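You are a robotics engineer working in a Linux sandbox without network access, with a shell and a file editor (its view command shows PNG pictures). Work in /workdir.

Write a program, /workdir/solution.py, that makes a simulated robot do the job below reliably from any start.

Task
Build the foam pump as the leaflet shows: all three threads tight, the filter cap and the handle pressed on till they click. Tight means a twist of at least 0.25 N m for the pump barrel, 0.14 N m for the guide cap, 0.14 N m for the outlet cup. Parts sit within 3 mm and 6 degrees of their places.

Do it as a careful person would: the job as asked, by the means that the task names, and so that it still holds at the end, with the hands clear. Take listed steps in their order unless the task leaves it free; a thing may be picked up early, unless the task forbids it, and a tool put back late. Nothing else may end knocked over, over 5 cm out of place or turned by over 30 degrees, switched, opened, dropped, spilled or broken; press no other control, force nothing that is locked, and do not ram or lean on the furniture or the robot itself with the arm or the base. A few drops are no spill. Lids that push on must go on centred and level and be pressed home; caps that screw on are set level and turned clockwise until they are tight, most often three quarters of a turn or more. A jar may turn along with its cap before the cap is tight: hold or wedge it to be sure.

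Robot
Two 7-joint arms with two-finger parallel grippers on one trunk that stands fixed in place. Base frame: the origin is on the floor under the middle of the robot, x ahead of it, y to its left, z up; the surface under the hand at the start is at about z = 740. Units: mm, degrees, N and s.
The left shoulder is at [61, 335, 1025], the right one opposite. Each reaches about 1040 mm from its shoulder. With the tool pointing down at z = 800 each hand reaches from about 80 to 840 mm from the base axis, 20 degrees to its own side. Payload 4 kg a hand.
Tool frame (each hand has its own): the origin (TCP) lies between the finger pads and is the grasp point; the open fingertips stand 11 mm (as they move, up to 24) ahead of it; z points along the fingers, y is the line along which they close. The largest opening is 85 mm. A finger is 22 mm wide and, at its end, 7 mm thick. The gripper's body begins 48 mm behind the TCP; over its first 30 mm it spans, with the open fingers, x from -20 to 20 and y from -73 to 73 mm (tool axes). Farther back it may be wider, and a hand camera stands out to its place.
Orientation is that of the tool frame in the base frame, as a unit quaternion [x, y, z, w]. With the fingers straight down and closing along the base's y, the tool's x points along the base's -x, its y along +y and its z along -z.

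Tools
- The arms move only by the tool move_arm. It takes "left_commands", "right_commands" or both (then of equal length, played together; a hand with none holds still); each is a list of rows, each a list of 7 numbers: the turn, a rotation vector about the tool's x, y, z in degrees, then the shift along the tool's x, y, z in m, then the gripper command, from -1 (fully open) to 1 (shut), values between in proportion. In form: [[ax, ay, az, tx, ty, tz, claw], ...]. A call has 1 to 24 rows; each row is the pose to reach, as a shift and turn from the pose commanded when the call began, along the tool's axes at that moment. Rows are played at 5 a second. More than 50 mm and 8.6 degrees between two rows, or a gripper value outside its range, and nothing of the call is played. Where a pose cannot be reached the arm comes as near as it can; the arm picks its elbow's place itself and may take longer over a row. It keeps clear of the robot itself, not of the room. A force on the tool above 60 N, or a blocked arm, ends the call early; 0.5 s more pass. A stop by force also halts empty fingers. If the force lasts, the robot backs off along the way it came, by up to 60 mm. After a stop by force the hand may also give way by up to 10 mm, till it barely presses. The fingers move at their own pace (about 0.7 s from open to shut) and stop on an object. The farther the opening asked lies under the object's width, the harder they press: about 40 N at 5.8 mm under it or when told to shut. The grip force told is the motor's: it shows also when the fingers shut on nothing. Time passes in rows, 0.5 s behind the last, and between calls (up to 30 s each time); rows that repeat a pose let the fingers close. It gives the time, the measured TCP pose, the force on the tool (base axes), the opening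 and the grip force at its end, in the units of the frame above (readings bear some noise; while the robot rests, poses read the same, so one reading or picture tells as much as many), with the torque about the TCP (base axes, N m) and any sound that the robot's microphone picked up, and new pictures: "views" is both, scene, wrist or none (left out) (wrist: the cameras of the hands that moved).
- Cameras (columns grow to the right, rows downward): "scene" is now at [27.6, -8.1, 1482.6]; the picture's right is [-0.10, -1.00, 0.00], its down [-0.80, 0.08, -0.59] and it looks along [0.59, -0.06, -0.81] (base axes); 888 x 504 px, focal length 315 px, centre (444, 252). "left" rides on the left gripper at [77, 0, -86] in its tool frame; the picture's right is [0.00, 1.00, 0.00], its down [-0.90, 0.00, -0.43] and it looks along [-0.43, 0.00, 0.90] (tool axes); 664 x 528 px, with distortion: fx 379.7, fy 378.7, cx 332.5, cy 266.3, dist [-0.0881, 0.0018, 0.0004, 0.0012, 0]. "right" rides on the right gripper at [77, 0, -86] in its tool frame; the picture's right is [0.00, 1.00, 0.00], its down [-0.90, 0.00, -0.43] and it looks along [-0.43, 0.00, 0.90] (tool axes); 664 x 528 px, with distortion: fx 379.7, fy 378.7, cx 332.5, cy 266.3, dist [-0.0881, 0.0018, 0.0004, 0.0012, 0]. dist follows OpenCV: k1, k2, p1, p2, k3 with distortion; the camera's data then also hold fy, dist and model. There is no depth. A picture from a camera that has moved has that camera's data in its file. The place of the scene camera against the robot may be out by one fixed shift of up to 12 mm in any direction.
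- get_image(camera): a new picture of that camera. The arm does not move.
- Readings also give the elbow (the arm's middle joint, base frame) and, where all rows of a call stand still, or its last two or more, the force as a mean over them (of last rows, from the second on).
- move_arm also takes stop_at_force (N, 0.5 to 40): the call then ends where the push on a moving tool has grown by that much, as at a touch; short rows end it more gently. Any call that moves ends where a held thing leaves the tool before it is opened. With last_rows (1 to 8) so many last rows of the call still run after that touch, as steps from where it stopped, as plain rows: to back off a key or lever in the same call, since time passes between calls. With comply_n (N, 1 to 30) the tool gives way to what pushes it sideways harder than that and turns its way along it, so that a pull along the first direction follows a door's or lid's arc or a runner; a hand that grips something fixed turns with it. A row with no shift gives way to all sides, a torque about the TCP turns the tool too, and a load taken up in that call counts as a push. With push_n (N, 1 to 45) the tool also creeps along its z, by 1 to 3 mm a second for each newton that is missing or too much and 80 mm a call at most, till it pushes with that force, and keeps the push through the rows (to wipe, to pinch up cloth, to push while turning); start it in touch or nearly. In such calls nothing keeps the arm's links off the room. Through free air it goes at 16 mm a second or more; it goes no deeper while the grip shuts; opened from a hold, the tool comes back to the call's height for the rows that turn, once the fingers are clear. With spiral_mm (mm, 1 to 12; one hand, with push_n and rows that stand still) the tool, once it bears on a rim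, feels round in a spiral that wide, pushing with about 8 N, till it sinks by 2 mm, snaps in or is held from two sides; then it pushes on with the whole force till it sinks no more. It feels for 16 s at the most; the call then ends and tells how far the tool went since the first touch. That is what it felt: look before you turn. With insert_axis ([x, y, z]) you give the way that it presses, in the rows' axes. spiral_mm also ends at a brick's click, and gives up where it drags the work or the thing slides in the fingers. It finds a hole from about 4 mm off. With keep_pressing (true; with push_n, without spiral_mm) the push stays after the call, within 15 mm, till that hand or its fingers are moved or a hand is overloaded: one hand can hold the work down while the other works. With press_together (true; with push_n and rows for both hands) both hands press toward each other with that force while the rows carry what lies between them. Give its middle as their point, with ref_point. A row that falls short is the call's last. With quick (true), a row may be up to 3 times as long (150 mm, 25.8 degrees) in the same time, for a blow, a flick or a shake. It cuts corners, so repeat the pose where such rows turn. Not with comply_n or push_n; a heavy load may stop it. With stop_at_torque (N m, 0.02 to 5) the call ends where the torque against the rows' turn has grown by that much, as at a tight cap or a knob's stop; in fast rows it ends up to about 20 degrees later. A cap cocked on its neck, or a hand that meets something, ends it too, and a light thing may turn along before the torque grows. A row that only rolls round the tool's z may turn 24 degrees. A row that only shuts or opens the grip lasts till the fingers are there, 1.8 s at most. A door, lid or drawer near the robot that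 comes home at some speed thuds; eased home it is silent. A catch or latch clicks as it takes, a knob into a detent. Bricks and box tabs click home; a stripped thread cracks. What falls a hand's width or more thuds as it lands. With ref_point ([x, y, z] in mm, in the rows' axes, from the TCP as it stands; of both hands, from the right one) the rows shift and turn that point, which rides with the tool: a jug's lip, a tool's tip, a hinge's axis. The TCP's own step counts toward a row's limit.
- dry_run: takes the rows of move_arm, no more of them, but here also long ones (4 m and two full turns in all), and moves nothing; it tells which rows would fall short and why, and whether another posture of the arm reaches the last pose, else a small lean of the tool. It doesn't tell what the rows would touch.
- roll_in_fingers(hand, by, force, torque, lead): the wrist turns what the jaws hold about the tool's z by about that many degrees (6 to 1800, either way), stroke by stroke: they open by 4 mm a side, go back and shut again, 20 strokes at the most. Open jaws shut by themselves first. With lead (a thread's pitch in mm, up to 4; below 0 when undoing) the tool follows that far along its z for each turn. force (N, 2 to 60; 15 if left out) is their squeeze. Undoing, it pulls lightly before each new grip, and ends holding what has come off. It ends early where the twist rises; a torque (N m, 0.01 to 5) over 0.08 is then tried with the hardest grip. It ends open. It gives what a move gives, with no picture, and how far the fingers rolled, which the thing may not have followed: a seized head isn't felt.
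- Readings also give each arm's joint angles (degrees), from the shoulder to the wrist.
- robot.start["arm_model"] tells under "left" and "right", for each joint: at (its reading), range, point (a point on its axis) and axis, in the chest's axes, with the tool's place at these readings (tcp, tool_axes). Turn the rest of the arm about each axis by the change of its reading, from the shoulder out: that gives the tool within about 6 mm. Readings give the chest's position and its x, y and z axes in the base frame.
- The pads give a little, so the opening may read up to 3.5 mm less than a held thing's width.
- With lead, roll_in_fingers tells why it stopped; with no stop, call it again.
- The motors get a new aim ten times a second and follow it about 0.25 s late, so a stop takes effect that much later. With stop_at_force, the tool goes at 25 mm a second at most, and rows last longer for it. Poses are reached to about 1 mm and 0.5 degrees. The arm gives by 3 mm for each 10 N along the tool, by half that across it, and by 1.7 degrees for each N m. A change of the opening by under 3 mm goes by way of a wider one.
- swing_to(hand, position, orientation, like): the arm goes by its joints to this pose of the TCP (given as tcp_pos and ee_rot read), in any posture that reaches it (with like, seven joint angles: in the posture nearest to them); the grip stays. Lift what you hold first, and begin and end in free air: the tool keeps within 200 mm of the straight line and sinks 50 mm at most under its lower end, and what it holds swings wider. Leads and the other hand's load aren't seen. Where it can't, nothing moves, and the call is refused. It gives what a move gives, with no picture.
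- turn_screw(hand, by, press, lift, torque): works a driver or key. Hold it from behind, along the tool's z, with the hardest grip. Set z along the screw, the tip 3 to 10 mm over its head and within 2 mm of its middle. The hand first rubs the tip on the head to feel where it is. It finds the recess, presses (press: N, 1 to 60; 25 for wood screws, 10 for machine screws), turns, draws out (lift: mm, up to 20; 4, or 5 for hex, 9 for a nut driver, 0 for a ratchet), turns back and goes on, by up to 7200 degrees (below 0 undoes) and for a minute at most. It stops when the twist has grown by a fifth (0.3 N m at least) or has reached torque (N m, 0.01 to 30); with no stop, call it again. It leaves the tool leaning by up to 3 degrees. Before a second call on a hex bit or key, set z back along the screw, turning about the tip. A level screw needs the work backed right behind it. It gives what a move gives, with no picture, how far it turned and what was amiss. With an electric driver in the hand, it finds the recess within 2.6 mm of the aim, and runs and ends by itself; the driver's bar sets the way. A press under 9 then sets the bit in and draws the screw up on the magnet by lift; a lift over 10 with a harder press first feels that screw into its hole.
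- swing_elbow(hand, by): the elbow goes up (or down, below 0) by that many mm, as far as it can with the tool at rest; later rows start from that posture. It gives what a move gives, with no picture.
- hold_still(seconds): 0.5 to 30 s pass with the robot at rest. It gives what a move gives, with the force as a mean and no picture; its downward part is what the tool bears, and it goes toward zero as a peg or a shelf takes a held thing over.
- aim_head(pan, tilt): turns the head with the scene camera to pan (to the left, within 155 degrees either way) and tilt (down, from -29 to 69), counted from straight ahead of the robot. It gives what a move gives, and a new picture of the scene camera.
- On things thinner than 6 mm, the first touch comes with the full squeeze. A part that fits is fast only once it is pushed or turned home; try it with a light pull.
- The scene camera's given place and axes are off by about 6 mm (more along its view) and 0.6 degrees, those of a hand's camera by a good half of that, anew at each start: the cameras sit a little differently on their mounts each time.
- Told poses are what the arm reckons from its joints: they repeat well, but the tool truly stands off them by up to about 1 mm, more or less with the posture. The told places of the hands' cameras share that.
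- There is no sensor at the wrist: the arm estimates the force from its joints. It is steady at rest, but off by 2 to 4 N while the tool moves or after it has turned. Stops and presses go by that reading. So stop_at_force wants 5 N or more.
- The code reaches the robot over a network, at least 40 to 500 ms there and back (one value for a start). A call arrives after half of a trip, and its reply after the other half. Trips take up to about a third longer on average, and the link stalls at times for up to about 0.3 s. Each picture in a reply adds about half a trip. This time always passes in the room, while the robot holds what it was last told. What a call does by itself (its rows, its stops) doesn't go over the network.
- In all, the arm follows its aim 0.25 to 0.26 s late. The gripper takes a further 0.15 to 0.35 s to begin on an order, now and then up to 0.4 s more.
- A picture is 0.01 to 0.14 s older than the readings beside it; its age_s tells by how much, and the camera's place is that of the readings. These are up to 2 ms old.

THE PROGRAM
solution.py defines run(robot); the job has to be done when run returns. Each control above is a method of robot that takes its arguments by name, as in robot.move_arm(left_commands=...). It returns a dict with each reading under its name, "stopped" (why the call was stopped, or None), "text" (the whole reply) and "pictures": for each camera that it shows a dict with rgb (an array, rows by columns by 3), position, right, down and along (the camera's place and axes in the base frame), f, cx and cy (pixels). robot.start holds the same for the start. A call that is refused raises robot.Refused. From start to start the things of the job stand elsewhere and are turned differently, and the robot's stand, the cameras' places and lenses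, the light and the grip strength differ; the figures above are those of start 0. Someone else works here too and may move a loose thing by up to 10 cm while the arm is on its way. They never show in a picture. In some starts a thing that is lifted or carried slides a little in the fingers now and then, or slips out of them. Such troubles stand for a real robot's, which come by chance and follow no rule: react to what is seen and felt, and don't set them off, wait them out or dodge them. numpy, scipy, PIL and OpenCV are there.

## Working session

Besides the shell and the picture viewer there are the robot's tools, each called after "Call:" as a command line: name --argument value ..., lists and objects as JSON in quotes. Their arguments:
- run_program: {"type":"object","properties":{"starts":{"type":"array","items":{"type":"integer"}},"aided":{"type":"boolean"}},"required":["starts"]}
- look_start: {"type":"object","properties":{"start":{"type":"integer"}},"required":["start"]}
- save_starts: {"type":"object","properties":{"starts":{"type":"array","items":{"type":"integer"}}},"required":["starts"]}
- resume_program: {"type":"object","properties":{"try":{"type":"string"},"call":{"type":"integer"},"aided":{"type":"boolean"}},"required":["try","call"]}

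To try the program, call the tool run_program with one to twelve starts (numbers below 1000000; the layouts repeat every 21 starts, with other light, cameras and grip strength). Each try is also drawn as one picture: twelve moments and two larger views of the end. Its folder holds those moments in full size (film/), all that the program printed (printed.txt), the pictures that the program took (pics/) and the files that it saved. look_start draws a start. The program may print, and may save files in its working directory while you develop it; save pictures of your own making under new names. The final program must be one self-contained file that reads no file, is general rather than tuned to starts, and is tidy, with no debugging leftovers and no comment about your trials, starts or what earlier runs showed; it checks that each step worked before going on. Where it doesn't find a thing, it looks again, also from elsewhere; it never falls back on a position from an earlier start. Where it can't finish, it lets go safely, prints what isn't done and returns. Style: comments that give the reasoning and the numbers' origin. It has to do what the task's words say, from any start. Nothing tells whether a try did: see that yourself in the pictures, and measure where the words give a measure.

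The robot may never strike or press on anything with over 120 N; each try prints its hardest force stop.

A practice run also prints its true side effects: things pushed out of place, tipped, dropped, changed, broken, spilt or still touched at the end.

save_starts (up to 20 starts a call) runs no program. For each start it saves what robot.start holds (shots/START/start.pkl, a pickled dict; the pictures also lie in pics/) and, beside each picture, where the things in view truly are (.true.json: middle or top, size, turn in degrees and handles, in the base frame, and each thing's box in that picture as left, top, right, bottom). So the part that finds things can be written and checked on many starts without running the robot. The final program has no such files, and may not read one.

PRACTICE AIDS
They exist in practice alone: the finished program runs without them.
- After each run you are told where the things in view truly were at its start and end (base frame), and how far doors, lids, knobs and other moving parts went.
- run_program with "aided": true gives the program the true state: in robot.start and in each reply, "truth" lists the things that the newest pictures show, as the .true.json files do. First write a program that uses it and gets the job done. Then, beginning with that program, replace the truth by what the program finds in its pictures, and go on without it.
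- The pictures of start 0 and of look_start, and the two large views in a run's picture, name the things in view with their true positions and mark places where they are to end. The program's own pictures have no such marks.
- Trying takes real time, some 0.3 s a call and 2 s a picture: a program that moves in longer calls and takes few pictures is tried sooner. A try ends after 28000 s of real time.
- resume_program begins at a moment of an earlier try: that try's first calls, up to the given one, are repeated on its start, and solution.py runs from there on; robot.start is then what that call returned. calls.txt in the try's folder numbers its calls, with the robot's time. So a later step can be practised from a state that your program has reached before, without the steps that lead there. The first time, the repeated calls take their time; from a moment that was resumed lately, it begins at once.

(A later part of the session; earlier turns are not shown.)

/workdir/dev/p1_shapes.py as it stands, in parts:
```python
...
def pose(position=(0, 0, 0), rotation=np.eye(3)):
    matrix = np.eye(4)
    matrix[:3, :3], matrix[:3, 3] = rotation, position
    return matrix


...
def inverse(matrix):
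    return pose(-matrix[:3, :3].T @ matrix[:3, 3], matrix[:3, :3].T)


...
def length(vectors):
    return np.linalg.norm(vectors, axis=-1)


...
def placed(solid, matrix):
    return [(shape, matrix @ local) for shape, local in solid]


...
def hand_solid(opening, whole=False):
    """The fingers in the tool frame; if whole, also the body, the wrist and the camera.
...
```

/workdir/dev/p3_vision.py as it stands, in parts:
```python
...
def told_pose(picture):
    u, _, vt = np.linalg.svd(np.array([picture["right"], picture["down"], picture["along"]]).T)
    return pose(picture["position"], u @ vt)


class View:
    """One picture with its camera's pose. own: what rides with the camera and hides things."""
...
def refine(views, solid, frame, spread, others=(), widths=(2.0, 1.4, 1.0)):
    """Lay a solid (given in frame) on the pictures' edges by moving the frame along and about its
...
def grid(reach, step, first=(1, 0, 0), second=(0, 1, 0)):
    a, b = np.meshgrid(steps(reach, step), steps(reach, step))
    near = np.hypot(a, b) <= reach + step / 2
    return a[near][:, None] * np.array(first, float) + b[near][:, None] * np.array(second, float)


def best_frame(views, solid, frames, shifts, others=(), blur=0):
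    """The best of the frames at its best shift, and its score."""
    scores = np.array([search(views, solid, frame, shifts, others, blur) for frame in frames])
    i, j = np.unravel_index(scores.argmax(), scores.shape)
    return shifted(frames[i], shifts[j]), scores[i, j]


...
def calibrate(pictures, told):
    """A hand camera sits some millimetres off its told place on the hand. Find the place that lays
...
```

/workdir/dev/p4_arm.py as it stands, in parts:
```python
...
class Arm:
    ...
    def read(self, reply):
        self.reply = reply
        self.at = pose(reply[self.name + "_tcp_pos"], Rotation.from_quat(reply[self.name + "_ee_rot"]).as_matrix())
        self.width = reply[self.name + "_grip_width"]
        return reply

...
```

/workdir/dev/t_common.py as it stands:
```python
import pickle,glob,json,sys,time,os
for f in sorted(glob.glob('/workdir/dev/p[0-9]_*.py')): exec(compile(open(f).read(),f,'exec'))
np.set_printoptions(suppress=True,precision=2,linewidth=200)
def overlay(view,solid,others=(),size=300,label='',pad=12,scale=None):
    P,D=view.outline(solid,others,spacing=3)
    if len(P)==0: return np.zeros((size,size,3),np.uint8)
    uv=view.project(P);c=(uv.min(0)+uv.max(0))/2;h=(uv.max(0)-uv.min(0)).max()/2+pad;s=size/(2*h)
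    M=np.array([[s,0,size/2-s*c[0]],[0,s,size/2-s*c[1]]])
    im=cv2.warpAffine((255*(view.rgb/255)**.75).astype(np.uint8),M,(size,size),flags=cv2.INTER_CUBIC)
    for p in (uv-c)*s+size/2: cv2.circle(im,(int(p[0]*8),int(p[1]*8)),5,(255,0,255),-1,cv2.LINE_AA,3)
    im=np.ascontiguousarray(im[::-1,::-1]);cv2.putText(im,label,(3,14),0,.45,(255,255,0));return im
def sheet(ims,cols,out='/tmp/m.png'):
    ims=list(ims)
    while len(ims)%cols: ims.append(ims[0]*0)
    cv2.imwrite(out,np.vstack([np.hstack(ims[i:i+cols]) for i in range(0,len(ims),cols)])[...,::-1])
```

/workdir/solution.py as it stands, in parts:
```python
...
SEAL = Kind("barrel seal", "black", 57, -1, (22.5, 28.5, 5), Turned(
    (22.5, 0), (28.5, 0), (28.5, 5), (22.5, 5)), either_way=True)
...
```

View /workdir/start0/pics/000_scene.png

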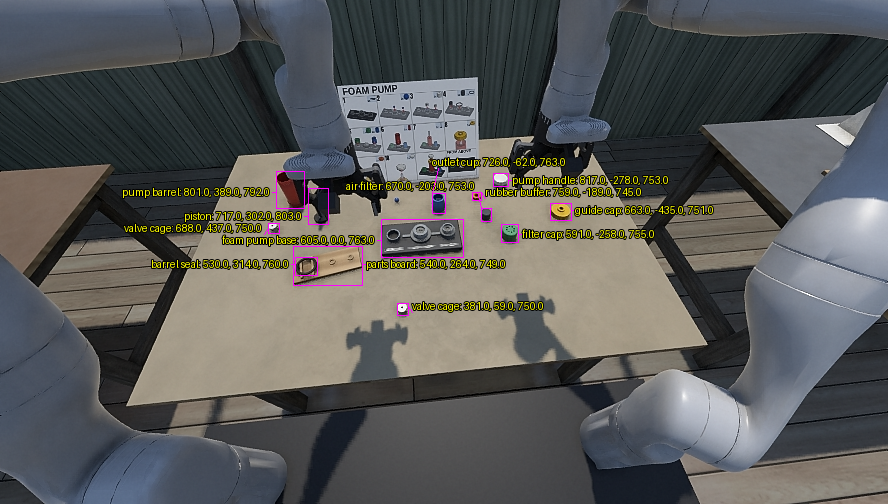

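```bash
cd /workdir; ls; ls runs runs/005_start6 shots/0 shots/0/pics; python3 -c "
import json;d=json.load(open('shots/0/pics/000_scene.true.json'));
for t in (d if isinstance(d,list) else d['things']): print(t)"; cat dev/e5.py dev/t3.py
```

```text
dev
pics
runs
shots
solution.py
start0
runs:
003_start0
004_start0
005_start6
006_start1
006_start2
006_start3
006_start4
007_start1
007_start2
007_start3
007_start4
008_start1

runs/005_start6:
calls.txt
film
film.png
pics
printed.txt
shots.pkl
solution.py

shots/0:
pics
start.pkl

shots/0/pics:
000_left.json
000_left.png
000_left.true.json
000_right.json
000_right.png
000_right.true.json
000_scene.json
000_scene.png
000_scene.true.json
{'name': 'marble', 'centre': [767.0, 69.0, 748.0], 'size': [16.0, 16.0, 16.0], 'yaw': 15.0, 'tilt': 0, 'foot_top_z': [740.0, 756.0]}
{'name': 'valve cage', 'centre': [381.0, 59.0, 750.0], 'size': [24.0, 24.0, 19.0], 'yaw': -19.0, 'tilt': 0, 'foot_top_z': [740.0, 759.0], 'box': [397, 303, 408, 315]}
{'name': 'marble', 'centre': [622.0, 176.0, 748.0], 'size': [16.0, 16.0, 16.0], 'yaw': 131.0, 'tilt': 0, 'foot_top_z': [740.0, 756.0]}
{'name': 'valve cage', 'centre': [688.0, 437.0, 750.0], 'size': [24.0, 24.0, 19.0], 'yaw': 89.0, 'tilt': 0, 'foot_top_z': [740.0, 759.0], 'box': [268, 223, 279, 233]}
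{'name': 'barrel seal', 'centre': [530.0, 314.0, 760.0], 'size': [57.0, 57.0, 5.0], 'yaw': -79.0, 'tilt': 0, 'foot_top_z': [758.0, 763.0], 'box': [295, 257, 317, 275]}
{'name': 'piston', 'centre': [717.0, 302.0, 803.0], 'size': [43.0, 43.0, 125.0], 'yaw': -171.0, 'tilt': 0, 'foot_top_z': [740.0, 865.0], 'box': [308, 188, 328, 224]}
{'name': 'rubber buffer', 'centre': [759.0, -189.0, 745.0], 'size': [28.0, 28.0, 11.0], 'yaw': 134.0, 'tilt': 0, 'foot_top_z': [740.0, 751.0], 'box': [472, 192, 481, 200]}
{'name': 'air filter', 'centre': [670.0, -203.0, 753.0], 'size': [30.0, 30.0, 26.0], 'yaw': -135.0, 'tilt': 0, 'foot_top_z': [740.0, 766.0], 'box': [481, 208, 491, 221]}
{'name': 'pump barrel', 'centre': [801.0, 389.0, 792.0], 'size': [56.0, 56.0, 105.0], 'yaw': -133.0, 'tilt': 0, 'foot_top_z': [740.0, 845.0], 'box': [276, 171, 304, 208]}
{'name': 'guide cap', 'centre': [663.0, -435.0, 751.0], 'size': [59.0, 59.0, 22.0], 'yaw': 148.0, 'tilt': 0, 'foot_top_z': [740.0, 762.0], 'box': [550, 203, 571, 220]}
{'name': 'pump handle', 'centre': [817.0, -278.0, 753.0], 'size': [48.0, 48.0, 27.0], 'yaw': -179.0, 'tilt': 0, 'foot_top_z': [740.0, 767.0], 'box': [493, 173, 508, 186]}
{'name': 'outlet cup', 'centre': [726.0, -62.0, 763.0], 'size': [42.0, 42.0, 47.0], 'yaw': 117.0, 'tilt': 0, 'foot_top_z': [740.0, 787.0], 'box': [432, 193, 445, 213]}
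{'name': 'filter cap', 'centre': [591.0, -258.0, 755.0], 'size': [45.0, 45.0, 30.0], 'yaw': 94.0, 'tilt': 0, 'foot_top_z': [740.0, 770.0], 'box': [501, 224, 518, 242]}
{'name': 'parts board', 'centre': [540.0, 264.0, 749.0], 'size': [180.0, 76.0, 18.0], 'yaw': -79.0, 'tilt': 0, 'foot_top_z': [740.0, 758.0], 'box': [293, 246, 362, 285]}
{'name': 'foam pump base', 'centre': [605.0, 0.0, 763.0], 'size': [230.0, 110.0, 45.0], 'yaw': -90.0, 'tilt': 0, 'foot_top_z': [740.0, 785.0], 'box': [381, 219, 463, 257]}
def run(robot):
    np.set_printoptions(suppress=True,precision=2,linewidth=200)
    a=Arm(robot,'left');a.swing(pose((420,260,1130),attitude(5)))
    aim=[pose((420,260,1130),attitude(5))]
    def go(T,tag,step=44,hold=0,**kw):
        n=max(len(a.between(aim[0],T)),int(np.ceil(length(T[:3,3]-aim[0][:3,3])/step-1e-6)))
        s=inverse(aim[0])@T;rv=Rotation.from_matrix(s[:3,:3]).as_rotvec(degrees=True)
        rows=[[*(rv*i/n),*(s[:3,3]*i/n/1000),-1] for i in range(1,n+1)];rows+=rows[-1:]*hold
        a.read(robot.move_arm(left_commands=np.array(rows).tolist(),**kw));aim[0]=T
        e=a.at@inverse(T)
        print(f"{tag:12s}",a.at[:3,3]-T[:3,3],Rotation.from_matrix(e[:3,:3]).as_rotvec(degrees=True),a.reply['left_joint angles'],a.reply['left_wrist_force'],a.reply['clock'])
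    for P in (pose((605,0,950),attitude(30)),pose((640,30,930),attitude(90)),pose((500,200,930),attitude(60))):
        go(P,'far');go(P,'same');go(P,'same',hold=3)
        for d in(0.5,1,2,3,5,10,20):
            go(shifted(P,UP*d),f'up{d}');go(P,'back')
        go(shifted(P,UP*20),'up20');go(P,'slow',stop_at_force=10)
        go(shifted(P,UP*20),'up20');go(P,'step2',step=2)
        for i in range(1,6): go(shifted(P,[.4*i,0,0]),f'x{.4*i:.1f}')
    print('end');print();print()
exec(open('t_common.py').read())
S=pickle.load(open('../runs/005_start6/shots.pkl','rb'));by={s['tag']:s for s in S}
cam={}
for h in('left','right'):
    ss=[s for s in S if s['hand']==h and s['tag'].endswith('_a')];cam[h],q=calibrate([s['pic'] for s in ss],inverse(pose(*ss[0]['poses'][h]))@told_pose(ss[0]['pic']))
def view(s): h=s['hand'];T=pose(*s['poses'][h]);return View(s['pic'],T@cam[h],placed(hand_solid(s['w'][h]),T))
P={'cage':(CAGE,414,13),'seal':(SEAL,565,249),'piston':(PISTON,546,391),'barrel':(BARREL,715,69),'buffer':(BUFFER,611,-237),'guide':(GUIDE_CAP,487,3),'handle':(HANDLE,705,-172),'cup':(CUP,589,-476),'fcap':(FILTER_CAP,726,-48)}
ims=[]
for n in sys.argv[1:]:
    k,px,py=P[n];h=by[n+'_a']['hand'];V=[view(by[n+t]) for t in('_a','_b')]
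    f=pose((px,py,758 if n=='seal' else 740))
    f,sc=best_frame(V,k.solid,[f],grid(6,.7))
    for v in V:
        g,q=refine([v],k.solid,f,[3,3,0,0,0,0]);g2,q2=refine([v],k.solid,f,[3,3,3,0,0,0]);print(n,g[:3,3],round(q,2),g2[:3,3],round(q2,2))
    ims.append(overlay(V[1],placed(k.solid,g),size=480,label=n))
    s=by[n+'_held'];T=pose(*s['poses'][h]);v=view(s)
    H0=inverse(shifted(T,[30,0,-130]))@g
    H,sc=best_frame([v],k.solid,[T@H0],grid(4,.5,T[:3,0],T[:3,2]))
    H,q=refine([v],k.solid,H,[2,2,2,2,2,0]);H=inverse(T)@H;print('   held',H0[:3,3],H[:3,3],H[:3,2]*57,q)
    ims.append(overlay(v,placed(k.solid,T@H),size=480))
    for t in('_side','_under60'):
        s=by[n+t];T=pose(*s['poses'][h]);v=view(s);oth=placed(hand_solid(s['w'][h]),T)
        F,sc=best_frame([v],k.solid,[T@H],grid(5,.5,v.pose[:3,0],v.pose[:3,1]),oth);F,q=refine([v],k.solid,F,[1,1,1,1,1,0],oth)
        print('   ',t,(inverse(T)@F)[:3,3],q)
        ims.append(overlay(v,placed(k.solid,F),oth,size=480))
sheet(ims,4)
```

```bash
cd /workdir; ls runs/005_start6/pics | head -20; head -12 runs/005_start6/calls.txt | cut -c1-220; python3 - <<'E'
import pickle,cv2,numpy as np,glob
S=pickle.load(open('runs/005_start6/shots.pkl','rb'))
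print([s['tag'] for s in S])
s=S[0]
for f in sorted(glob.glob('runs/005_start6/pics/*.png'))[:8]:
    im=cv2.imread(f)[...,::-1]
    if im.shape==s['pic']['rgb'].shape: print(f,np.abs(im.astype(int)-s['pic']['rgb']).mean())
by={s['tag']:s for s in S}
cv2.imwrite('/tmp/m.png',np.hstack([by[t]['pic']['rgb'][::-1,::-1,::-1] for t in('seal_a','seal_b')]))
st=pickle.load(open('shots/0/start.pkl','rb'));print(st.keys())
E
```

```text
000_left.json
000_left.png
000_right.json
000_right.png
000_scene.json
000_scene.png
005_left.json
005_left.png
007_left.json
007_left.png
010_left.json
010_left.png
013_left.json
013_left.png
016_left.json
016_left.png
018_left.json
018_left.png
022_left.json
022_left.png
1 2.3 s move_arm
2 3.7 s move_arm
3 5.7 s move_arm
4 5.7 s get_image
5 7.2 s move_arm
6 7.3 s get_image
7 8.3 s move_arm
8 10.5 s move_arm
9 10.6 s get_image
10 12.0 s move_arm
11 12.1 s get_image
12 13.1 s move_arm
['base_hi0', 'base_lo0', 'base_hi45', 'base_lo45', 'base_hi90', 'base_lo90', 'base_hi135', 'base_lo135', 'base_hi180', 'base_lo180', 'cage_a', 'cage_b', 'cage_held', 'cage_side', 'cage_under60', 'seal_a', 'seal_b', 'seal_held', 'seal_side', 'seal_under60', 'piston_a', 'piston_b', 'piston_held', 'piston_side', 'piston_under60', 'barrel_a', 'barrel_b', 'barrel_held', 'barrel_side', 'barrel_under60', 'buffer_a', 'buffer_b', 'buffer_held', 'buffer_side', 'buffer_under60', 'filter_a', 'filter_b', 'filter_held', 'filter_side', 'filter_under60', 'guide_a', 'guide_b', 'guide_held', 'guide_side', 'guide_under60', 'handle_a', 'handle_b', 'handle_held', 'handle_side', 'handle_under60', 'cup_a', 'cup_b', 'cup_held', 'cup_side', 'cup_under60', 'fcap_a', 'fcap_b', 'fcap_held', 'fcap_side', 'fcap_under60']
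runs/005_start6/pics/000_left.png 30.624416225508092
runs/005_start6/pics/000_right.png 58.56261409273458
runs/005_start6/pics/005_left.png 0.0
runs/005_start6/pics/007_left.png 31.53068809328222
runs/005_start6/pics/010_left.png 33.655722321102594
runs/005_start6/pics/013_left.png 34.70174733023001
runs/005_start6/pics/016_left.png 31.371074259157844
dict_keys(['stopped', 'text', 'clock', 'left_tcp_pos', 'left_ee_rot', 'left_wrist_force', 'left_moment', 'left_grip_width', 'left_gripper_force', 'left_joint angles', 'left_elbow', 'right_tcp_pos', 'right_ee_rot', 'right_wrist_force', 'right_moment', 'right_grip_width', 'right_gripper_force', 'right_joint angles', 'right_elbow', 'chest position', 'chest axes', 'head pan, tilt', 'pictures', 'arm_model'])
```

View /tmp/m.png

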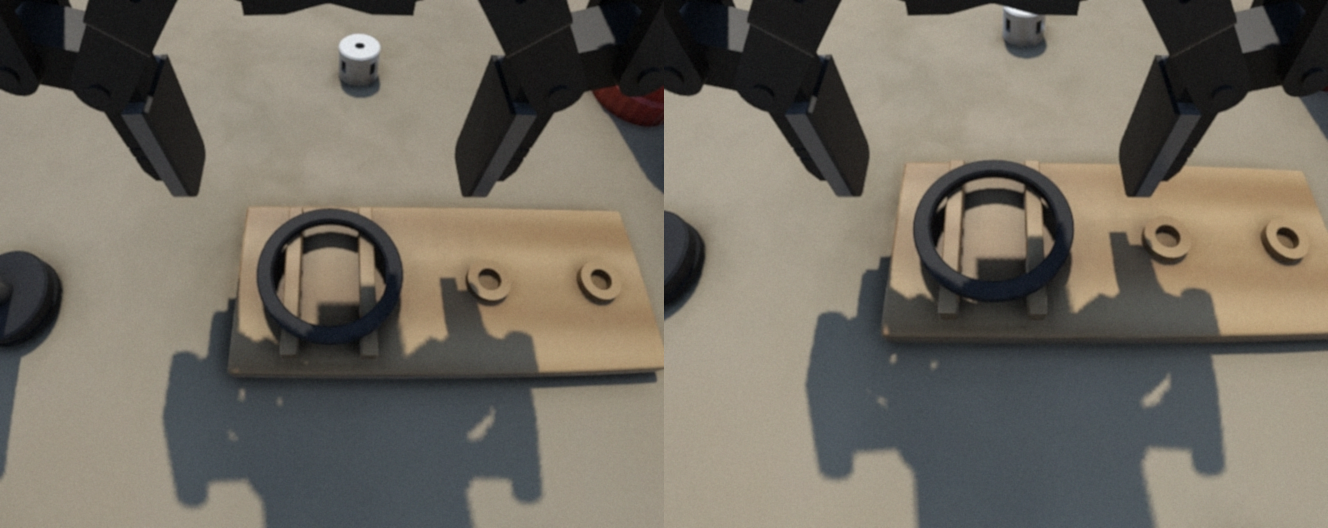

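```bash
cd /workdir/dev; cat > t4.py <<'E'
exec(open('t_common.py').read())
zs=set()
for i in range(21):
    d=json.load(open(f'../shots/{i}/pics/000_scene.true.json'));d=d if isinstance(d,list) else d['things']
    for t in d: zs.add((t['name'],tuple(t['foot_top_z']),t['tilt']))
print(sorted(zs))
S=pickle.load(open('../runs/005_start6/shots.pkl','rb'));by={s['tag']:s for s in S}
h='left';ss=[s for s in S if s['hand']==h and s['tag'].endswith('_a')];cam,q=calibrate([s['pic'] for s in ss],inverse(pose(*ss[0]['poses'][h]))@told_pose(ss[0]['pic']))
def view(s): T=pose(*s['poses'][h]);return View(s['pic'],T@cam,placed(hand_solid(s['w'][h]),T))
V=[view(by['seal'+t]) for t in('_a','_b')]
f,sc=best_frame(V,SEAL.solid,[pose((565,249,758))],grid(6,.7));f,q=refine(V,SEAL.solid,f,[3,3,0,0,0,0]);print(f[:3,3],q)
def back(v,px,z):
    px=np.array([663-px[0],527-px[1]],float)
    K=np.array([[v.focal[0],0,v.centre[0]],[0,v.focal[1],v.centre[1]],[0,0,1]])
    d=v.pose[:3,:3]@np.r_[cv2.undistortPoints(px[None,None],K,v.dist)[0,0],1];return v.eye+d*(z-v.eye[2])/d[2]
for z in(744,746,748,750):
    c=np.array([back(V[0],p,z) for p in((248,208),(621,211),(228,372))])-f[:3,3];print(z,c[:,:2].ravel(),length(c[0]-c[1]),length(c[0]-c[2]))
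print([ (back(V[0],p,758)-f[:3,3])[:2] for p in((289,208),(302,208),(281,341),(296,341),(359,208),(373,208),(362,342),(378,342))])
print([ (back(V[0],p,752)-f[:3,3])[:2] for p in((488,280),(600,280),(468,280))])
E
python3 t4.py
```

```text
Traceback (most recent call last):
  File "/workdir/dev/t4.py", line 1, in <module>
    exec(open('t_common.py').read())
    ~~~~^^^^^^^^^^^^^^^^^^^^^^^^^^^^
  File "<string>", line 2, in <module>
  File "/workdir/dev/p6_job.py", line 36, in <module>
    class Job(Bench):
              ^^^^^
NameError: name 'Bench' is not defined
```

```bash
cd /workdir/dev; echo 'class Bench: pass' > p5_bench.py; python3 t4.py
```

```text
[('air filter', (740.0, 766.0), 0), ('barrel seal', (758.0, 763.0), 0), ('filter cap', (740.0, 770.0), 0), ('foam pump base', (740.0, 785.0), 0), ('guide cap', (740.0, 762.0), 0), ('leaflet', (740.0, 1005.0), 0), ('marble', (740.0, 756.0), 0), ('outlet cup', (740.0, 787.0), 0), ('parts board', (740.0, 758.0), 0), ('piston', (740.0, 865.0), 0), ('pump barrel', (740.0, 845.0), 0), ('pump handle', (740.0, 767.0), 0), ('rubber buffer', (740.0, 751.0), 0), ('valve cage', (740.0, 759.0), 0)]
[565.63 248.8  758.  ] 0.5068359375
744 [  36.76   42.44   52.97 -143.58  -39.82   36.66] 186.72731635101164 76.80300318672774
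746 [  35.5    41.8    51.5  -141.78  -40.08   36.1 ] 184.2807615901425 75.79670824944981
748 [  34.24   41.17   50.02 -139.98  -40.34   35.54] 181.83420682927343 74.79041331217178
750 [  32.98   40.53   48.55 -138.18  -40.6    34.99] 179.3876520684043 73.78411837489364
[array([29.42, 20.17]), array([29.9 , 14.55]), array([-28.57,  15.3 ]), array([-28.06,   9.78]), array([ 32.06, -10.05]), array([ 32.61, -16.11]), array([-26.3 , -14.48]), array([-25.81, -20.37])]
[array([  5.42, -66.13]), array([   9.53, -116.7 ]), array([  4.71, -57.57])]
```

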